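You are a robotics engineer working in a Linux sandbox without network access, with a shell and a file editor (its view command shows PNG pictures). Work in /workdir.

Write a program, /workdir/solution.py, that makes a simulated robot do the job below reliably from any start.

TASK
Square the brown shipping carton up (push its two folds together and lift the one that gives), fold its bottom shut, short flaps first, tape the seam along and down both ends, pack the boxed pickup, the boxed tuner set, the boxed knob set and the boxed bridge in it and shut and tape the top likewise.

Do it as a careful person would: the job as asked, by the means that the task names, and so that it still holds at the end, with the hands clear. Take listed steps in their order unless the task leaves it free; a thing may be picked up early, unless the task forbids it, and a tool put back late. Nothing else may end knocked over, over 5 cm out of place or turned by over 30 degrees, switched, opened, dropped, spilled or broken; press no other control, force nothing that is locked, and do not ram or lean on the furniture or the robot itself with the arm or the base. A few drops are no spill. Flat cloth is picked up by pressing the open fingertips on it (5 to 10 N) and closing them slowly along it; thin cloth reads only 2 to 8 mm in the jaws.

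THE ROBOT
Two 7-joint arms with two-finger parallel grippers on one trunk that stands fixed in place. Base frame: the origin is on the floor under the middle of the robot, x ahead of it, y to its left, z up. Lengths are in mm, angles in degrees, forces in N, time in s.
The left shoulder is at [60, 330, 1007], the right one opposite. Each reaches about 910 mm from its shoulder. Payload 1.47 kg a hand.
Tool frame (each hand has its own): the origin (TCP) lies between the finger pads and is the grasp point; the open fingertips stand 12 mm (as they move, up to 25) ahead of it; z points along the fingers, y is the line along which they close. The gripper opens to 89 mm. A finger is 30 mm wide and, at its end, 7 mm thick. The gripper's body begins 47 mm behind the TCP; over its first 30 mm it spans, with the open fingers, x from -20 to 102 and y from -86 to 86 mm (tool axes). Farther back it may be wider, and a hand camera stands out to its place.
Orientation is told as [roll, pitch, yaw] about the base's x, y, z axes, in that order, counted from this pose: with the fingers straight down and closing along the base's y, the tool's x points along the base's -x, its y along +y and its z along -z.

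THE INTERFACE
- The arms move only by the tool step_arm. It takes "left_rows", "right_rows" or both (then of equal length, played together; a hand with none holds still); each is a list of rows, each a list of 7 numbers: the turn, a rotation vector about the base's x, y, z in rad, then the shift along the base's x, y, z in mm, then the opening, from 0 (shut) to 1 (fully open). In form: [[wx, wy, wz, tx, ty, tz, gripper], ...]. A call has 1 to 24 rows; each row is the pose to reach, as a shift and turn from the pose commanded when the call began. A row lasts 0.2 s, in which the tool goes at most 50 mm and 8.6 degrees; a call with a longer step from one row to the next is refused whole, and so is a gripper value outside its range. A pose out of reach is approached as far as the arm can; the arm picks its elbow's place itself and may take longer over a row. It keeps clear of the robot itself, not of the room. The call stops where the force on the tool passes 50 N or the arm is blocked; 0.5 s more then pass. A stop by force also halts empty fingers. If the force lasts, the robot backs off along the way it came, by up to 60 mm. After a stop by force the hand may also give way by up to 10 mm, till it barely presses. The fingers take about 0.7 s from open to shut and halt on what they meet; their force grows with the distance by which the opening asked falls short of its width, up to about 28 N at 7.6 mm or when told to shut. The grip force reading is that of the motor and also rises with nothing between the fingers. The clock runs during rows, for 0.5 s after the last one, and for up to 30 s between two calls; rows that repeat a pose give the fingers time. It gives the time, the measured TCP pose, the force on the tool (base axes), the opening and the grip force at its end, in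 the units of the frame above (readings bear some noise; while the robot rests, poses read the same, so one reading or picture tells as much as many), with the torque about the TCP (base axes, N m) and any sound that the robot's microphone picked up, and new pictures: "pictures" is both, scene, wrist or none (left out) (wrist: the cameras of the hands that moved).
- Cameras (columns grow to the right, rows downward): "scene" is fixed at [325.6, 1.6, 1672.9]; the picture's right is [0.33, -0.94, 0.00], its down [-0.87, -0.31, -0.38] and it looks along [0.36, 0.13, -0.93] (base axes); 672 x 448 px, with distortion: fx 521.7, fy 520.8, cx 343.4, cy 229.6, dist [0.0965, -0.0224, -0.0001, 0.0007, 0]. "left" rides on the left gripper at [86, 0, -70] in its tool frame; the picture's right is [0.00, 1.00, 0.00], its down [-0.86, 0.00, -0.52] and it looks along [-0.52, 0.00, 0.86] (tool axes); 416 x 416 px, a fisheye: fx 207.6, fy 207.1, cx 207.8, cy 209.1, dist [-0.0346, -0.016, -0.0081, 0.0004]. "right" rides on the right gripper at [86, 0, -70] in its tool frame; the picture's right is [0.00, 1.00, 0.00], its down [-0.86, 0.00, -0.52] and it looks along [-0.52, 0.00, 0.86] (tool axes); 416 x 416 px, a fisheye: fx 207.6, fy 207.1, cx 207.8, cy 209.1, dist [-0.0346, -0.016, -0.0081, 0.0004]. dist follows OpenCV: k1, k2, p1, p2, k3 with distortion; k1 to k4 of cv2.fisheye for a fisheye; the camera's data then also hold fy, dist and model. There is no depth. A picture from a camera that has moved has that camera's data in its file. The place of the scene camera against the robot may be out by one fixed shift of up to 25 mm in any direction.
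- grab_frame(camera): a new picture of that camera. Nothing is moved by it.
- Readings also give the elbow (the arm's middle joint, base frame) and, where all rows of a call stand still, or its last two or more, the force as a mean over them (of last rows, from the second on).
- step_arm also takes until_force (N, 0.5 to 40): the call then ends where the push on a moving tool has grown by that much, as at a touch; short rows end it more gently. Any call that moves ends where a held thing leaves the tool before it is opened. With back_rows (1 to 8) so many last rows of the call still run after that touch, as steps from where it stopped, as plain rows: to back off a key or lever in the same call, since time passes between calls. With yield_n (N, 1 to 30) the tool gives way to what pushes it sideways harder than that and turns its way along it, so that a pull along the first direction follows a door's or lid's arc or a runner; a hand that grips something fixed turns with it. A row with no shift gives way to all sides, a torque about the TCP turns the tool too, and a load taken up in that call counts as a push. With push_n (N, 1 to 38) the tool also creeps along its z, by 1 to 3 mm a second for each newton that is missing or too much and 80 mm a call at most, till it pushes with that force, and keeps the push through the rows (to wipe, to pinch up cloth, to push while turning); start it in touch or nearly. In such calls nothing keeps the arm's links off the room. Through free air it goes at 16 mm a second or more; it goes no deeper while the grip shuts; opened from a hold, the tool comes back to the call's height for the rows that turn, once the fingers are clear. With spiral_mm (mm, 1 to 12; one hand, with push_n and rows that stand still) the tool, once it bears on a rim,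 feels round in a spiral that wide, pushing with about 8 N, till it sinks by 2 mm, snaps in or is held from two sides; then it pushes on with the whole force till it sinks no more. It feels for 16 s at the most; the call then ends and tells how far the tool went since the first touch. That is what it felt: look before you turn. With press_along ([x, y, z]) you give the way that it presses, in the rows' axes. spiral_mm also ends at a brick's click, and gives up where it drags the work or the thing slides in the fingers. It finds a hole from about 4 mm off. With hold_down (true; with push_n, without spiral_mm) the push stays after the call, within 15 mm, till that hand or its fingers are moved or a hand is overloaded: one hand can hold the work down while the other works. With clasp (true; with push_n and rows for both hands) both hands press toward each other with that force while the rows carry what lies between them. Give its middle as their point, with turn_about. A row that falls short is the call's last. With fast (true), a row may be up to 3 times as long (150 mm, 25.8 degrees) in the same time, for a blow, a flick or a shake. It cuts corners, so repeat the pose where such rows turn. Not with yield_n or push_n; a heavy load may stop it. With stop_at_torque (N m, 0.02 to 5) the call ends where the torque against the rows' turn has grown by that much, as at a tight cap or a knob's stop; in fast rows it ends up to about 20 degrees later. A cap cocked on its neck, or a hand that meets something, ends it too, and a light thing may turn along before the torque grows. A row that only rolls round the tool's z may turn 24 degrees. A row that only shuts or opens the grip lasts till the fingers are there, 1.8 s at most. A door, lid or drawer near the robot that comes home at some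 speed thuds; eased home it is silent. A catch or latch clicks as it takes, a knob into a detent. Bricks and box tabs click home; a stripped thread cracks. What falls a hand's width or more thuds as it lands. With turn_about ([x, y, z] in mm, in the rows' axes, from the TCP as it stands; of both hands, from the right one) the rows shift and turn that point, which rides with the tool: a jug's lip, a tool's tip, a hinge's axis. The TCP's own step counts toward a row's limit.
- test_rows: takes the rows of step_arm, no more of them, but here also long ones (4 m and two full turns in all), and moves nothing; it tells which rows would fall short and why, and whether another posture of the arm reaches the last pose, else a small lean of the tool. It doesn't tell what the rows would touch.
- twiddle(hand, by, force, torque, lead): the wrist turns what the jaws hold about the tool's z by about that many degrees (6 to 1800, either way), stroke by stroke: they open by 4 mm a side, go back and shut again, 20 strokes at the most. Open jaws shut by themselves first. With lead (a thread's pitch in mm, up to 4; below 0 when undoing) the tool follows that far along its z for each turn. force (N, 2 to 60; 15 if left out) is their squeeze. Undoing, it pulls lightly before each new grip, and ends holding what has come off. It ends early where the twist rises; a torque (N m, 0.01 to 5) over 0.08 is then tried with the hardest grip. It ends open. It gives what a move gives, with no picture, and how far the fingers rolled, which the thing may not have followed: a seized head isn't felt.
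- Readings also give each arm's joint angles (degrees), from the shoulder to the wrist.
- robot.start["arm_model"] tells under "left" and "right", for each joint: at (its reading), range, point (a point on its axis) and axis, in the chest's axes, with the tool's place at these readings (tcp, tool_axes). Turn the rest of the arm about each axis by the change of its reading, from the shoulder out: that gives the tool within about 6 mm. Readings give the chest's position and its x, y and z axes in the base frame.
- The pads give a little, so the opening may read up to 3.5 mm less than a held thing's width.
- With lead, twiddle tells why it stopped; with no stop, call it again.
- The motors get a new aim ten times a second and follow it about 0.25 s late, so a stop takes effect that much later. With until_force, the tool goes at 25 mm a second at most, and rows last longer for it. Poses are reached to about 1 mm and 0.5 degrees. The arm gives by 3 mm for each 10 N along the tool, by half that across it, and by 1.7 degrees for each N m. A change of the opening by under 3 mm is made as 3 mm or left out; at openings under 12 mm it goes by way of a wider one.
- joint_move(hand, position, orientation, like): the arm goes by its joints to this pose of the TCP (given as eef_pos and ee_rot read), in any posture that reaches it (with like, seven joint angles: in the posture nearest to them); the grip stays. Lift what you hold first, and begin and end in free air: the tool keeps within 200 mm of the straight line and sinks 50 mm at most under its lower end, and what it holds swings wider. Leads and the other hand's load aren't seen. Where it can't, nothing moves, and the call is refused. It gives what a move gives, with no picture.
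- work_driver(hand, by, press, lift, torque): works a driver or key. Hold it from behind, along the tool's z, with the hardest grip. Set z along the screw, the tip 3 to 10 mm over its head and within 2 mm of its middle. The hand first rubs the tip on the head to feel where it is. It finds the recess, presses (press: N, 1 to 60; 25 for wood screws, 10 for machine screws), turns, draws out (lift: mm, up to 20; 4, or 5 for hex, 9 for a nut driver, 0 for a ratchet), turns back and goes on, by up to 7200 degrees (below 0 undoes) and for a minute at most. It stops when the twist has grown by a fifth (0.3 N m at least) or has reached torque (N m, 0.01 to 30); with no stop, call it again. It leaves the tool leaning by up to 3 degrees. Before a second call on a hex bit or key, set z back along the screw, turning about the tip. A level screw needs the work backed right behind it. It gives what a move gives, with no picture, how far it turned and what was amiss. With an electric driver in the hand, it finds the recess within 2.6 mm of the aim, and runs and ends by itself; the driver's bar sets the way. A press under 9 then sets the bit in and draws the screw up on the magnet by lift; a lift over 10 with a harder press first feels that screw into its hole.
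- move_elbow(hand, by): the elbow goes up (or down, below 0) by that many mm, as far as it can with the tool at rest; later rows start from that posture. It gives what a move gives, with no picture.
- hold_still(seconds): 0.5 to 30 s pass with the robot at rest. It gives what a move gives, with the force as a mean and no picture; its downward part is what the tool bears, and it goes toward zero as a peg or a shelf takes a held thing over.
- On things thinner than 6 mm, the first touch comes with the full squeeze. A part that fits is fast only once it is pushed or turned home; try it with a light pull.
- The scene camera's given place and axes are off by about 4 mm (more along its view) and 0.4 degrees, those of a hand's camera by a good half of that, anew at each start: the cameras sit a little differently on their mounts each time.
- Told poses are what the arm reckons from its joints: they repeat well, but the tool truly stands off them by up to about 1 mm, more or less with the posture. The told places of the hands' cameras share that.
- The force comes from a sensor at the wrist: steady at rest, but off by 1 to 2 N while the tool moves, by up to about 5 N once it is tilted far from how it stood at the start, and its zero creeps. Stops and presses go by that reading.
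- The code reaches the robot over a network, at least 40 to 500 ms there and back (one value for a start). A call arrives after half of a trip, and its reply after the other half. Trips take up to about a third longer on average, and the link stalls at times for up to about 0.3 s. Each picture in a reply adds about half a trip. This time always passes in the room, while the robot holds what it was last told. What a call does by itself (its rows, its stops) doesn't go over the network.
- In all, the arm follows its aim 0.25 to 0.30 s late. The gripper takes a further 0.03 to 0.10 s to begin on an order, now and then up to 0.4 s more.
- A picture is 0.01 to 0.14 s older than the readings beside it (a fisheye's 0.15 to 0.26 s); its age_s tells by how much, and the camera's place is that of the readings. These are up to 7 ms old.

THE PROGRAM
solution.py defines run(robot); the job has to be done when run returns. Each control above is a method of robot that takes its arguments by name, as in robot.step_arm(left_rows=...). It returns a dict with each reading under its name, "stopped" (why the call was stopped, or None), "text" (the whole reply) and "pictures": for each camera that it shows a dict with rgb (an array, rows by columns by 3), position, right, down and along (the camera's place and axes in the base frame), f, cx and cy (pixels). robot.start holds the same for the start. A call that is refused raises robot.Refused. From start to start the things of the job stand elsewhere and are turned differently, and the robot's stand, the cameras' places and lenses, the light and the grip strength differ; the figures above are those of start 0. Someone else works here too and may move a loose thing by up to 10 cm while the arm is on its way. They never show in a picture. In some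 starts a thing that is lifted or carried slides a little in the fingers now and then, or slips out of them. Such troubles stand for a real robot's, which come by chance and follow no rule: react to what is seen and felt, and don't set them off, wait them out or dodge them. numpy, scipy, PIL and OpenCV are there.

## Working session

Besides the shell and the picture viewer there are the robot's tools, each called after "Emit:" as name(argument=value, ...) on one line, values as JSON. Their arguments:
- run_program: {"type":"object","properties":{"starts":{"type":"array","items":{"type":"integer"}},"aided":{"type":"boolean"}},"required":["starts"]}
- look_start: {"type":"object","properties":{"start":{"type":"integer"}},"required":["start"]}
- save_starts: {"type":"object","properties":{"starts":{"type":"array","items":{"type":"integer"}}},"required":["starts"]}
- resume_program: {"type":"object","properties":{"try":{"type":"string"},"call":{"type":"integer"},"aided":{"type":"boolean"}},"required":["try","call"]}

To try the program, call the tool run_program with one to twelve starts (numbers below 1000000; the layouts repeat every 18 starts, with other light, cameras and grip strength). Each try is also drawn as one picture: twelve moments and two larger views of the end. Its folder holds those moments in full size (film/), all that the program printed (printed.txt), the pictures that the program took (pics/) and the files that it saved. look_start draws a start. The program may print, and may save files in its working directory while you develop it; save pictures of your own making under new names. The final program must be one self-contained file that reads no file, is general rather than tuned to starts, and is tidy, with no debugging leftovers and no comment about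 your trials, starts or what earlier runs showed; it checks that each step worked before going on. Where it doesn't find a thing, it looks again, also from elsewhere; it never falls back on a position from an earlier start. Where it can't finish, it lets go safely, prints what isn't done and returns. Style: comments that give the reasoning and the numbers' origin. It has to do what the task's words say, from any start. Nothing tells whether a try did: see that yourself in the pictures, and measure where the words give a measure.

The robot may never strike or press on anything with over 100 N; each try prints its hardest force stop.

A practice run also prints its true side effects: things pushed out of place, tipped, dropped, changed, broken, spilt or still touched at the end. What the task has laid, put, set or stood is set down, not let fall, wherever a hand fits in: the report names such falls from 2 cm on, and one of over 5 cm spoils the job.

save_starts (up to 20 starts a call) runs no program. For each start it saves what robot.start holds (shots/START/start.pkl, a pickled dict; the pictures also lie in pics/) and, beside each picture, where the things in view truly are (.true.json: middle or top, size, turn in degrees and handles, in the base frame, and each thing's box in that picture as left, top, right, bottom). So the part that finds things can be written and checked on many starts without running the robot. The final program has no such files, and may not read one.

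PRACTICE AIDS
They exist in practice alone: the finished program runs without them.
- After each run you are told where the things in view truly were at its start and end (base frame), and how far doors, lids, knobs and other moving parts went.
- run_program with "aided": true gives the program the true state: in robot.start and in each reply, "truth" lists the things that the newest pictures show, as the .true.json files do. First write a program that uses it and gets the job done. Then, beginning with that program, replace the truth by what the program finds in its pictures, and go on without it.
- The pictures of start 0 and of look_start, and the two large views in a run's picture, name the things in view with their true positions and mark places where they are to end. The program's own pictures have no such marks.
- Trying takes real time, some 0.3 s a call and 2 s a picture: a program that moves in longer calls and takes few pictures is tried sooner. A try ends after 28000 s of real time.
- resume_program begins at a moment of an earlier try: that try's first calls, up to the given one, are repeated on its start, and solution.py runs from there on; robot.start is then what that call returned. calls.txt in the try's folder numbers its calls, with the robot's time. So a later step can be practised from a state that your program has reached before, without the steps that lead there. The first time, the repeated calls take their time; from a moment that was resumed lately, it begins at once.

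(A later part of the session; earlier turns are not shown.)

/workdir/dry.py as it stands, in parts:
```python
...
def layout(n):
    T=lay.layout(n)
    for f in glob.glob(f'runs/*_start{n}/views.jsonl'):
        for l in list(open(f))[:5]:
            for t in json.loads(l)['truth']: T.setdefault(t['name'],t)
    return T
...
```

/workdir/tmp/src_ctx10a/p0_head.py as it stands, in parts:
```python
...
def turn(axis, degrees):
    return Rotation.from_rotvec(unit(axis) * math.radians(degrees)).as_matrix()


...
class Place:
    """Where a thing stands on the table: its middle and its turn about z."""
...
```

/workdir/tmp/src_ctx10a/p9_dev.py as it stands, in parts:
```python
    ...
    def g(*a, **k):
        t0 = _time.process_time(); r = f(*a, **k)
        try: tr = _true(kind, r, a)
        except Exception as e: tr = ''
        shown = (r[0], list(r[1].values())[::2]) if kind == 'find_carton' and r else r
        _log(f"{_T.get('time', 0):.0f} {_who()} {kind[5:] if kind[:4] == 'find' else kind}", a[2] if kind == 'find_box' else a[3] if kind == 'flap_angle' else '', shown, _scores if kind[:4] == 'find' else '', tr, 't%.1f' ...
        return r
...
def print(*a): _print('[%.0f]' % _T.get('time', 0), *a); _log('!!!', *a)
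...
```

```bash
cd /workdir && ls runs | tail -20 && ls runs/038_start13/pics | tail -5 && tail -25 runs/046_start6/dev.txt | cut -c1-220 && cat src/x2.py && cat mka.sh && cat dry.py | head -120
```

```text
041_start4
041_start9
042_start4
043_start9
044_start0
044_start11
044_start15
044_start4
044_start9
045_start2
045_start4
045_start9
046_start1
046_start10
046_start12
046_start2
046_start4
046_start5
046_start6
046_start9
305_left.png
306_right.json
306_right.png
307_scene.json
307_scene.png
636 _ach.fold_short.bends flap_angle far -2   t0.0
636 _ach.fold_short.bends flap_angle near 2   t0.0
672 _ach.creased.look.see carton  ((478, -18) turned -14, [60, 0]) [0.37, 0.33, 0.27] err +0.2 -0.1 -0.7 z792 tilt90 backB=90 frontB=90 frontT=-2 leftB=90 leftT=59 leftW=88 rightB=90 rightT=58 t1.3
672 _ach.creased.bends flap_angle far 56   t0.0
672 _ach.creased.bends flap_angle near 58   t0.0
== fold the long top flaps 672.0
672 _ach.fold_long.bends flap_angle left -2   t0.0
672 _ach.fold_long.bends flap_angle right -4   t0.0
695 _ach.creased.look.see carton  ((476, -19) turned -14, [88, 48]) [0.41, 0.32, 0.31] err -1.1 -1.9 -0.6 z792 tilt90 backB=90 backT=51 frontB=90 frontT=44 leftB=90 leftT=88 leftW=88 rightB=90 rightT=88 t1.3
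695 _ach.creased.bends flap_angle left 44   t0.0
695 _ach.creased.bends flap_angle right 52   t0.0
== tape the top 694.9
698 _ach.tape.look.see carton  ((476, -19) turned -14, [88, 48]) [0.42, 0.3] err -1.8 -1.9 -0.8 z792 tilt90 backB=90 backT=51 frontB=90 frontT=44 leftB=90 leftT=88 leftW=88 rightB=90 rightT=88 t0.9
706 _ach.tape.see carton  ((481, -18) turned -13, [90, 90]) [0.39] err +3.5 +0.8 -0.1 z792 tilt90 backB=90 backT=88 frontB=90 frontT=89 leftB=90 leftT=90 leftW=88 rightB=90 rightT=90 t0.4
712 _ach.tape.fetch_gun.approach.spot gun  (478, -394) turned 5 [0.78, 0.78] err +1.2 +0.0 +0.2 t0.3
714 _ach.tape.fetch_gun.approach.spot gun  (477, -395) turned 5 [0.78, 0.78] err +0.8 -0.3 +0.4 t0.3
729   seat None [0.34] true [ 99.7  -0.  -25.4] -17.1 y-16.3 roller err 
!!! Trying to tape the top: the gun has slid in the jaws.
!!! Letting go: the gun left the right hand.
746 _ach.survey.spot gun  (741, -241) turned -156 [0.74, 0.08] err +1.1 +2.7 -0.3 t0.4
749 _ach.taped.look.see carton  ((473, -11) turned -15, [88, 48]) [0.43, 0.43, 0.31] err +0.6 -0.6 +1.3 z792 tilt90 backB=90 backT=52 frontB=90 frontT=52 leftB=90 leftT=88 leftW=88 rightB=90 rightT=88 t1.1
752 _ach.tape.look.see carton  ((473, -10) turned -17, [88, 48]) [0.44, 0.32] err -0.4 +0.3 -0.8 z792 tilt90 backB=90 backT=52 frontB=90 frontT=52 leftB=90 leftT=88 leftW=88 rightB=90 rightT=88 t0.9
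758 _ach.tape.see carton  ((477, -12) turned -15, [90, 90]) [0.38] err +3.8 +0.0 +0.7 z792 tilt90 backB=90 backT=88 frontB=90 frontT=89 leftB=90 leftT=90 leftW=88 rightB=90 rightT=90 t0.4
!!! Trying to tape the top: the right hand fell short of its pose.
!!! Stopped: the left hand fell short of its pose. Not done: tape the top; put the gun back.


def run(robot):
    job = Job(robot)
    job.wake()
    job.achieve(*job.steps()[0])
#!/bin/bash
cd /workdir; ./mk.sh src/p0_head.py src/p1a_fit.py src/p1b_find.py src/p2_plan.py src/p3_steps.py src/p4_run.py "$@"
"""kinematic dry run of the sources with nominal eyes"""
import sys, types, numpy as np, math, os, json, glob
import ik, lay, arms_gap
from scipy.spatial.transform import Rotation as Rot
S=types.ModuleType('S'); SRC=''.join(open('src/'+f+'.py').read() for f in 'p0_head p1a_fit p1b_find p2_plan p3_steps p4_run'.split())
open('tmp/drysrc.py','w').write(SRC); exec(compile(SRC,'tmp/drysrc.py','exec'),S.__dict__)
GAP=15; H=('left','right'); D=np.diag([-1.,1,-1]); CN='brown shipping carton'
def track(h,q,p,R):
    for k in range(12):
        p0,R0,P,W,J=ik.jac(h,q); e=np.r_[(p-p0)/1000,ik.rv(R@R0.T)]
        if np.abs(e).max()<2e-4: break
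        dq=J.T@np.linalg.solve(J@J.T+1e-4*np.eye(6),e); dq*=min(1,.06/np.abs(dq).max()); q=np.clip(q+dq,np.maximum(ik.LO,[-9,-9,-9,.4,-9,-9,-9]),ik.HI)
    return q
class Fake:
    class Refused(Exception): pass
    def __init__(s):
        s.q={'left':np.radians([73.8,-21.9,-61.1,114.5,-19.6,77.2,-160.9]),'right':np.radians([46.2,-15.1,-8.1,115.7,-2.1,79.2,-141.1])}
        s.cmd={h:ik.fk(h,s.q[h])[:2] for h in H}; s.g={h:1 for h in H}; s.t=0; s.start=s.o(); s.worst={}; s.calls=0
    def o(s):
        o=dict(time=s.t,stopped=None,text='heard: rip snap',heard='rip snap')
        for h in H:
            p,R=s.cmd[h]
            o.update({h+'_eef_pos':p,h+'_ee_rot':Rot.from_matrix(R@D).as_euler('xyz',degrees=True),h+'_ft_force':[0,0,0],h+'_grip_width':max(22,89*s.g[h]+3*(38<89*s.g[h]<47)),h+'_grip_force':20,h+'_joint angles':np.degrees(s.q[h])})
        return o
    def where(s):
        f=sys._getframe(2)
        while f.f_code.co_name in ('move','both','grip','through','_restore','_send','_call','<lambda>','rise','travel','approach'): f=f.f_back
        return f'{f.f_code.co_name}:{f.f_lineno}'
    def step_arm(s,until_force=None,**kw):
        w=s.where(); s.calls+=1; c0=dict(s.cmd); n=len(next(iter(kw.values())))
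        for i in range(n):
            for h in H:
                if h+'_rows' not in kw: continue
                r=kw[h+'_rows'][i]; p,R=c0[h][0]+r[3:6],Rot.from_rotvec(r[:3]).as_matrix()@c0[h][1]
                assert np.linalg.norm(p-s.cmd[h][0])<=50 and np.degrees(np.linalg.norm(ik.rv(R@s.cmd[h][1].T)))<8.6 and 0<=r[6]<=1,(w,r)
                st=S.stretch(h,S.Pose(p,R))
                if st>636: s.worst[(w,h[0],'stretch')]=max(s.worst.get((w,h[0],'stretch'),(0,)),(round(st),))
                q=track(h,s.q[h],p,R); err=np.linalg.norm(ik.fk(h,q)[0]-p); jump=np.degrees(np.abs(q-s.q[h]).max())
                Q=np.degrees(q); m=np.minimum(Q-np.degrees(ik.LO),np.degrees(ik.HI)-Q); m[3]=min(m[3],Q[3]-25)
                if m.min()<6 or err>1 or jump>36:
                    k=(w,h[0]); v=(round(m.min()),f'j{m.argmin()+1}',round(err),round(jump),Q.round().astype(int).tolist())
                    if k not in s.worst or v<s.worst[k]: s.worst[k]=v
                if os.environ.get('V','~') in w: print(w,h[0],p.round(),Q.round(),round(st),round(err))
                s.q[h]=q; s.cmd[h]=p,R; s.g[h]=r[6]
            if i%2==0:
                P=[S.hand_outline(S.Pose(*s.cmd[h],s.g[h])) for h in H]; d=np.linalg.norm(P[0][:,None]-P[1],axis=2).min()
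                if d<16: s.worst[(w,'hands')]=min(s.worst.get((w,'hands'),(99,)),(round(d),))
                g=arms_gap.gap(s.q['left'],s.q['right'])
                if g[0]<GAP: s.worst[(w,'arms')]=min(s.worst.get((w,'arms'),(99,)),g)
                b=s.job and s.job.bench
                if b and b.gun and w.split(':')[0] in('quarter_turn','turn_over','slide_carton','square_up','fold_short_flaps','fold','crease','look','hold_shut','square','slide_flat','park','taped'):
                    for h,pts in zip(H,P):
                        G={'gun':S.Place(*b.gun.at(78,26),0).gap(pts,50,50,29),'gun2':b.gun.gap(pts,150,14,20),'table':pts[18:,2].min()-740}
                        for nm,pl in b.boxes.items(): G[nm]=pl.gap(pts,*pl.size/2)
                        for nm,g in G.items():
                            if g<8: s.worst[(w,h[0],nm)]=min(s.worst.get((w,h[0],nm),(99,)),(round(g),))
        s.t+=.5+.2*n
        return s.o()
    def joint_move(s,hand,position,orientation,like):
        p,R=np.array(position),Rot.from_euler('xyz',orientation,degrees=True).as_matrix()@D
        s.q[hand]=ik.track(hand,np.radians(like),[(p,R)],n=6); s.cmd[hand]=p,R; s.t+=2
        return s.o()
def layout(n):
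    T=lay.layout(n)
    for f in glob.glob(f'runs/*_start{n}/views.jsonl'):
        for l in list(open(f))[:5]:
            for t in json.loads(l)['truth']: T.setdefault(t['name'],t)
    return T
O=dict(S.__dict__)
def go(n,moved=None):
    T=layout(n)
    if 'wound copper coil' not in T or 'red tape gun' not in T or any('boxed '+k not in T for k in S.BOXES): print(n,'incomplete'); return
    S.__dict__.update(O); W={}
    t=T[CN+' back wall']; v=-S.unit(t['axis']); c=np.array(t['centre'])+75*np.cross(S.Z,v); W['flat']=S.Place(c[0],c[1],740,S.bearing(v))
    t=T['red tape gun']; W['gun']=S.Place(*(np.array(t['centre'])+S.turn(S.Z,t['yaw'])@(-42,-17,0))[:2],769,t['yaw'])
    for k in S.BOXES: t=T['boxed '+k]; W[k]=S.Box(k,S.BOXES[k][0],True,S.Place(*t['centre'],t['yaw']))
    coil=T['wound copper coil']['centre']; mat=S.Place(coil[0]-40,coil[1]-500,740,0)
    class E:
        def __init__(s,*a): pass
        view=views=lambda s,*a:[0,0]
        calibrate=lambda s,h:0
        gun_seat=lambda s,last:S.Pose(2*S.Z,np.eye(3))
    S.Eyes=E; S.press=lambda *a,**k:0.
    S.find_mat=lambda v:mat; S.find_leaflet=lambda v,m:S.Place(max(mat.c[0]+265,*(W[k].c[0]+70 for k in S.BOXES)),0,740,0)
    S.find_flat=lambda *a:W['flat']; S.find_gun=lambda *a:W['gun']; S.find_box=lambda v,a,k,*x,**y:W[k]
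    S.find_carton=lambda v,last,st:(S.Place(*last.c,last.yaw),st[-1] if len(st)!=2 or st[-1] is S.SHUT else st[0])
    S.flap_angle=lambda v,c,a,k:50 if sys._getframe(2).f_code.co_name=='creased' else 0
    S.tape_shows=lambda *a:True; S.fit_box=lambda v,g,*a:(g,1)
    def slide_flat(arms,flat,goal): O['slide_flat'](arms,flat,goal); print('    flat',flat,'->',goal); W['flat']=S.Place(*goal.c,goal.yaw+(180 if W['flat'].e[0]<0 else 0))
    def slide_box(arms,hand,a,b):
        O['slide_box'](arms,hand,a,b); k=min(S.BOXES,key=lambda k:np.linalg.norm(W[k].c-a.p)); W[k]=W[k].at_place(S.Place(*(W[k].c+b.p-a.p),W[k].yaw)); print('    pull',k,hand,(b.p-a.p).round())
    def slide_carton(arms,a,b): O['slide_carton'](arms,a,b); print('    shift',a,b)
    S.slide_flat,S.slide_box,S.slide_carton=slide_flat,slide_box,slide_carton
    r=Fake(); print('#### start',n)
    class J(O['Job']):
        def __init__(s,rb): super().__init__(rb); rb.job=s
        def pack(s,name):
            if moved and name==moved[0]: W[name]=W[name].at_place(S.Place(*(W[name].c+(*moved[1],0)),W[name].yaw)); moved[0]=None
            super().pack(name)
    S.Job=J
    S.run(r)
    print('    site',r.job.site,'time',round(r.t),'calls',r.calls)
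    for k,v in r.worst.items(): print('    !',*k,*v)
if __name__=='__main__':
    for n in map(int,sys.argv[1:]): go(n)
```

View /workdir/runs/038_start13/pics/307_scene.png

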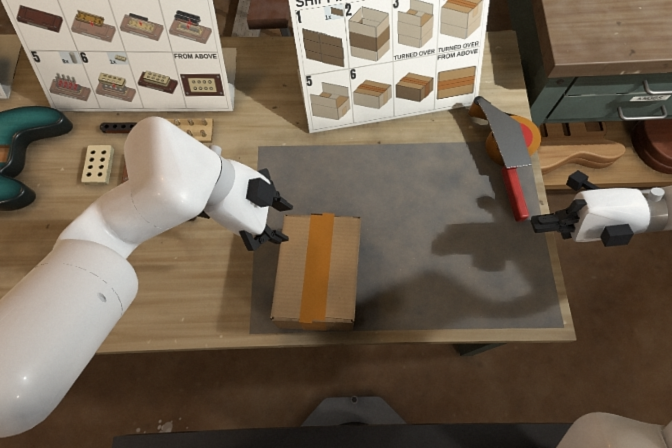

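```bash
cd /workdir && sed -n 1,60p ev.py && cat lay.py && cat > tmp/t40.py <<'E'
import dry, numpy as np, glob, json
S=dry.S
for n in range(18):
    T=dry.layout(n)
    t=T['red tape gun']; g=S.Place(*(np.array(t['centre'])+S.turn(S.Z,t['yaw'])@(-42,-17,0))[:2],769,t['yaw'])
    coil=T['wound copper coil']['centre']; mat=S.Place(coil[0]-40,coil[1]-500,740,0)
    lf=[(k,np.round(v['centre']),v['yaw'],v['size']) for k,v in T.items() if 'leaflet' in k or 'sheet' in k or 'instr' in k]
    print(n,g,'front',round(mat.c[0]-250),'right',round(mat.c[1]-345),'gun-front',round(g.c[0]-mat.c[0]+250),'gun-right',round(g.c[1]-mat.c[1]+345),lf)
print(t)
E
./py tmp/t40.py
```

```text
"""dev harness for the eyes"""
import sys, glob, re, time, types, pickle, os, numpy as np, cv2
from scipy.spatial.transform import Rotation as Rot
import views as VW
from PIL import Image
from montage import montage
S=types.ModuleType('S')
exec(compile(''.join(open(f).read() for f in ['src/p0_head.py','src/p1a_fit.py']+[f for f in ['src/p1b_find.py'] if os.path.exists(f)]),'S','exec'),S.__dict__)
CN='brown shipping carton'; D=np.diag([-1.,1,-1])
RUNS=sorted(os.path.dirname(f) for f in glob.glob('/workdir/runs/*/views.jsonl'))
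_c={}
def views(run):
    if run not in _c: _c[run]=VW.views(run)
    return _c[run]
def pose(v,h):
    n=v['now']; return S.Pose(np.array(n[h+'_eef_pos']),Rot.from_euler('xyz',n[h+'_ee_rot'],degrees=True).as_matrix()@D,n[h+'_grip_width']/89)
MOUNT={}; CAST={}
def tool(v):
    """tool pose from the told camera"""
    p=VW.pic(v); a=np.radians(31.2); MR=np.array([(0,1,0),(-np.cos(a),0,-np.sin(a)),(-np.sin(a),0,np.cos(a))]).T
    R=np.column_stack([p[k] for k in ('right','down','along')])@MR.T
    return S.Pose(p['position']-R@(86,0,-70),R,v['now'][v['cam']+'_grip_width']/89)
def mount(v):
    k=v['run'],v['cam']
    if k not in MOUNT:
        v0=[x for x in views('/workdir/runs/'+v['run']) if x['cam']==v['cam'] and x['tag'] in ('flat','_ach.wake','wake')][0]; P=tool(v0)
        f,sc=S.fit([S.View(VW.pic(v0))],S.hand_strokes(),P,(9,9,9,0,0,0),step=1.5); MOUNT[k]=(P.p-f.p)@P.R
    return MOUNT[k]
def cast(v):
    k=v['run'],v['cam']
    if k not in CAST:
        v0=[x for x in views('/workdir/runs/'+v['run']) if x['cam']==v['cam'] and x['tag'] in ('flat','_ach.wake','wake')][0]
        CAST[k]=S.mat_colour(view(v0,raw=True)) if hasattr(S,'mat_colour') else 0.
    return CAST[k]
def view(v,raw=False,hide=()):
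    p=VW.pic(v); h=v['cam']; o='left' if h=='right' else 'right'; P=tool(v)
    w=S.View(p,S.hand_parts(P)+[S.hand_outline(pose(v,o))]+list(hide),P.R@mount(v),0. if raw else cast(v)); w.rgb=p['rgb']; return w
def groups(run,pat):
    """consecutive wrist views with the same tag and time -> (tag, [v], truth)"""
    G=[]; T={}
    for v in views(run):
        T={**T,**v['T']}
        if v['cam']=='scene': continue
        if G and G[-1][0]==v['tag'] and G[-1][1][0]['now']['time']==v['now']['time'] and G[-1][1][-1]['cam']!=v['cam']: G[-1][1].append(v); G[-1][2]=T
        else: G.append([v['tag'],[v],T])
    return [g for g in G if re.fullmatch(pat,g[0])]
def draw(w,*sets,scale=2,mask=False):
    im=w.rgb.copy()
    if mask: im[w.hidden]=im[w.hidden]//2+np.uint8((60,0,60))
    im=cv2.resize(im,None,fx=scale,fy=scale,interpolation=cv2.INTER_CUBIC)
    for st,col in zip(sets,((0,255,0),(0,255,255),(255,0,255))):
        for p in ((w.pixels(st.reshape(-1,3))+.5)*scale-.5): cv2.circle(im,(int(round(p[0])),int(round(p[1]))),1,col,-1)
    return Image.fromarray(im)
def true_flat(T):
    t=T[CN+' back wall']; v=-S.unit(t['axis']); c=np.array(t['centre'])+75*np.cross(S.Z,v); return S.Place(c[0],c[1],740,S.bearing(v))
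def true_gun(T):
    t=T['red tape gun']; return S.Place(*(np.array(t['centre'])+S.turn(S.Z,t['yaw'])@(-42,-17,0))[:2],769,t['yaw'])
def true_box(T,n): t=T['boxed '+n]; return S.Place(*t['centre'],t['yaw'])
def true_carton(T):
    r=T[CN]; yaw=S.wrap(r['yaw'],180); P=S.Place(0,0,0,yaw); ins=np.array(T[CN+' inside']['top']); rc=np.array(r['centre'])
import json,glob,numpy as np
def layout(s):
    T={}
    for f in glob.glob(f'/workdir/shots/{s}/pics/*.true.json'):
        for t in json.load(open(f))['things']: T[t['name']]=t
    return T
0 (572, -249) turned 0 front 415 right -345 gun-front 157 gun-right 96 []
1 (536, -296) turned 1 front 315 right -395 gun-front 221 gun-right 99 [('carton leaflet', array([940., -26., 873.]), -86.0, [420.0, 193.0, 265.0])]
2 (484, -435) turned -8 front 315 right -545 gun-front 169 gun-right 110 []
3 (353, -271) turned -4 front 215 right -395 gun-front 138 gun-right 124 []
4 (542, -402) turned -4 front 365 right -495 gun-front 177 gun-right 93 []
5 (616, -441) turned -3 front 415 right -545 gun-front 201 gun-right 104 []
6 (478, -398) turned 5 front 315 right -495 gun-front 163 gun-right 97 [('carton leaflet', array([ 935., -130.,  873.]), -85.0, [420.0, 193.0, 265.0])]
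7 (625, -411) turned 5 front 365 right -495 gun-front 260 gun-right 84 [('carton leaflet', array([972., -55., 873.]), -90.0, [420.0, 193.0, 265.0])]
8 (522, -299) turned 0 front 365 right -395 gun-front 157 gun-right 96 []
9 (463, -364) turned 0 front 315 right -445 gun-front 148 gun-right 81 []
10 (525, -391) turned 6 front 315 right -495 gun-front 210 gun-right 104 []
11 (512, -356) turned -8 front 365 right -495 gun-front 147 gun-right 139 []
12 (557, -397) turned 1 front 315 right -495 gun-front 242 gun-right 98 []
13 (502, -317) turned -1 front 315 right -445 gun-front 187 gun-right 128 []
14 (448, -243) turned 4 front 315 right -345 gun-front 133 gun-right 102 []Traceback (most recent call last):
  File "/workdir/tmp/t40.py", line 6, in <module>
    coil=T['wound copper coil']['centre']; mat=S.Place(coil[0]-40,coil[1]-500,740,0)
         ~^^^^^^^^^^^^^^^^^^^^^
KeyError: 'wound copper coil'
```

```bash
cd /workdir && tail -32 runs/046_start6/moves.txt | cut -c1-260; tail -8 runs/046_start6/calls.txt | cut -c1-300
```

```text
689.0 crease:1309 |l 489 25 910 F 1.5 1.0 3.9 w62/0 q 14 13 6 119 55 57 61  
690.9 crease:1310 |l 487 17 871 F 1.5 -1.1 5.8 w62/0 q 15 18 7 120 58 53 57  
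693.4 fold_long_flaps:1322 |l 505 94 964 F 0.8 -0.6 -0.1 w62/0 q 8 8 2 116 49 69 63 |r 450 -130 963 F 0.0 -0.1 0.1 w62/0 q 14 -16 -1 144 60 47 75  
694.9 travel:1685 |l 501 79 1008 F 0.2 -0.3 0.2 w89/0 q 15 3 5 110 27 66 85 |r 454 -115 1008 F 0.2 0.0 0.2 w89/0 q 10 -16 9 131 29 54 108  
698.0 travel:1685 |l 500 78 1008 F 0.3 -0.1 0.4 w89/0 q 15 3 5 110 27 66 85 |r 453 -116 1008 F 0.4 0.0 0.4 w89/0 q 10 -16 9 132 29 54 107  
702.6 hold_shut:1337 |l 421 -7 934 F 1.2 -0.7 -0.1 w89/0 q 26 -8 18 142 85 17 82  
705.0 hold_shut:1339 |l 421 -10 865 F 0.0 -1.7 7.9 w90/1 q 26 4 18 139 111 15 52  
706.0 hold_shut:1340 |l 421 -10 864 F 0.8 -1.6 9.4 w90/1 q 26 4 18 139 112 15 51  
710.9 fetch_gun:1834 |r 503 -393 919 F -0.2 0.0 0.0 w49/0 q 2 -1 -10 126 -0 55 -14  
711.9 approach:1735 |r 503 -393 919 F 0.0 0.1 0.2 w49/0 q 2 -1 -10 126 -0 55 -13  
714.0 approach:1735 |r 474 -396 836 F 0.0 0.0 0.2 w49/0 q 1 2 -10 138 1 40 -15  
715.7 fetch_gun:1837 |r 478 -395 821 F 0.2 0.0 0.3 w49/0 q 1 5 -10 138 1 37 -15  
718.5 take:1395 |r 477 -395 771 F 0.3 0.0 0.1 w49/0 q 4 13 -13 139 6 29 -18  
719.7 take:1397 |r 477 -395 771 F 0.0 0.1 0.7 w22/24 q 4 13 -13 139 6 29 -18  
725.3 take:1403 |r 486 -406 980 F 0.3 0.0 -3.6 w22/24 q -37 36 -2 97 57 122 -22  
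728.7 tape:1453 |r 661 -81 1026 F 0.6 0.4 1.3 w22/24 q -8 28 13 104 96 74 53 thud 
731.0 lift_off:1421 |r 678 -86 1025 F 0.3 0.2 2.3 w22/24 q -8 31 12 99 96 74 54  
732.1 lift_off:1422 |r 679 -86 1080 F 0.7 0.6 -3.3 w22/23 q -8 26 13 98 95 73 59  
735.5 lift_off:1423 |r 353 -185 1069 F 0.6 0.3 -3.5 w22/24 q -22 -32 -2 162 82 98 4  
738.4 put_back:1409 |r 487 -409 1012 F 0.4 0.2 0.7 w0/19 q -31 34 -11 95 61 127 -21  stopped in row 9 (right hand): the held thing left the tool; the commanded 
739.8 let_go:1670 |l 414 7 878 F 0.5 -1.6 3.3 w89/0 q 25 -1 18 143 106 17 57  
741.2 rise:1680 |l 413 9 958 F 0.9 -0.9 -0.6 w89/0 q 24 -14 17 146 76 20 90  
745.9 travel:1685 |l 520 201 1059 F -0.4 -0.1 0.5 w89/0 q 2 -0 13 102 -0 79 106 |r 520 -200 1060 F 0.1 0.2 0.3 w89/0 q 2 -1 13 102 0 78 105  
748.7 travel:1685 |l 505 80 1008 F 0.8 -0.1 0.6 w89/0 q 4 4 15 109 26 66 86 |r 459 -116 1008 F 0.2 0.1 0.3 w89/0 q 6 -15 13 130 30 54 106  
751.6 travel:1685 |l 499 85 1008 F 0.6 -0.6 0.1 w89/0 q 4 3 15 110 26 67 84 |r 448 -108 1008 F 0.4 -0.2 0.4 w89/0 q 6 -17 14 133 31 53 108  
755.9 hold_shut:1337 |l 419 5 935 F 1.2 -0.7 -0.1 w89/0 q 14 -10 26 144 82 23 81  
758.3 hold_shut:1339 |l 420 2 865 F -0.6 -0.7 8.3 w90/1 q 14 2 27 141 104 19 55  
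763.2 fetch_gun:1834 |r 695 -242 1018 F 0.1 0.0 0.5 w49/0 q 40 74 -112 57 89 115 175  
764.9 let_go:1670 |l 412 20 878 F 0.6 -1.1 1.7 w89/0 q 14 -4 26 145 100 21 59  
766.3 rise:1680 |l 412 21 958 F 0.9 -0.7 -0.2 w89/0 q 13 -17 25 146 77 28 86  
767.8 travel:1685 |l 426 43 972 F 0.8 -0.5 -0.2 w89/0 q 8 -18 24 144 61 34 95 |r 695 -244 1018 F 0.1 0.1 0.2 w89/0 q 40 74 -111 57 89 115 175  
769.4 let_go:1670 |l 420 58 990 F 0.9 -0.9 -0.2 w89/0 q 7 -23 22 145 58 38 97  
379 758.3 s step_arm
380 758.5 s grab_frame
381 758.9 s grab_frame
382 763.2 s step_arm
383 764.9 s step_arm
384 766.3 s step_arm
385 767.8 s step_arm
386 769.4 s step_arm
```

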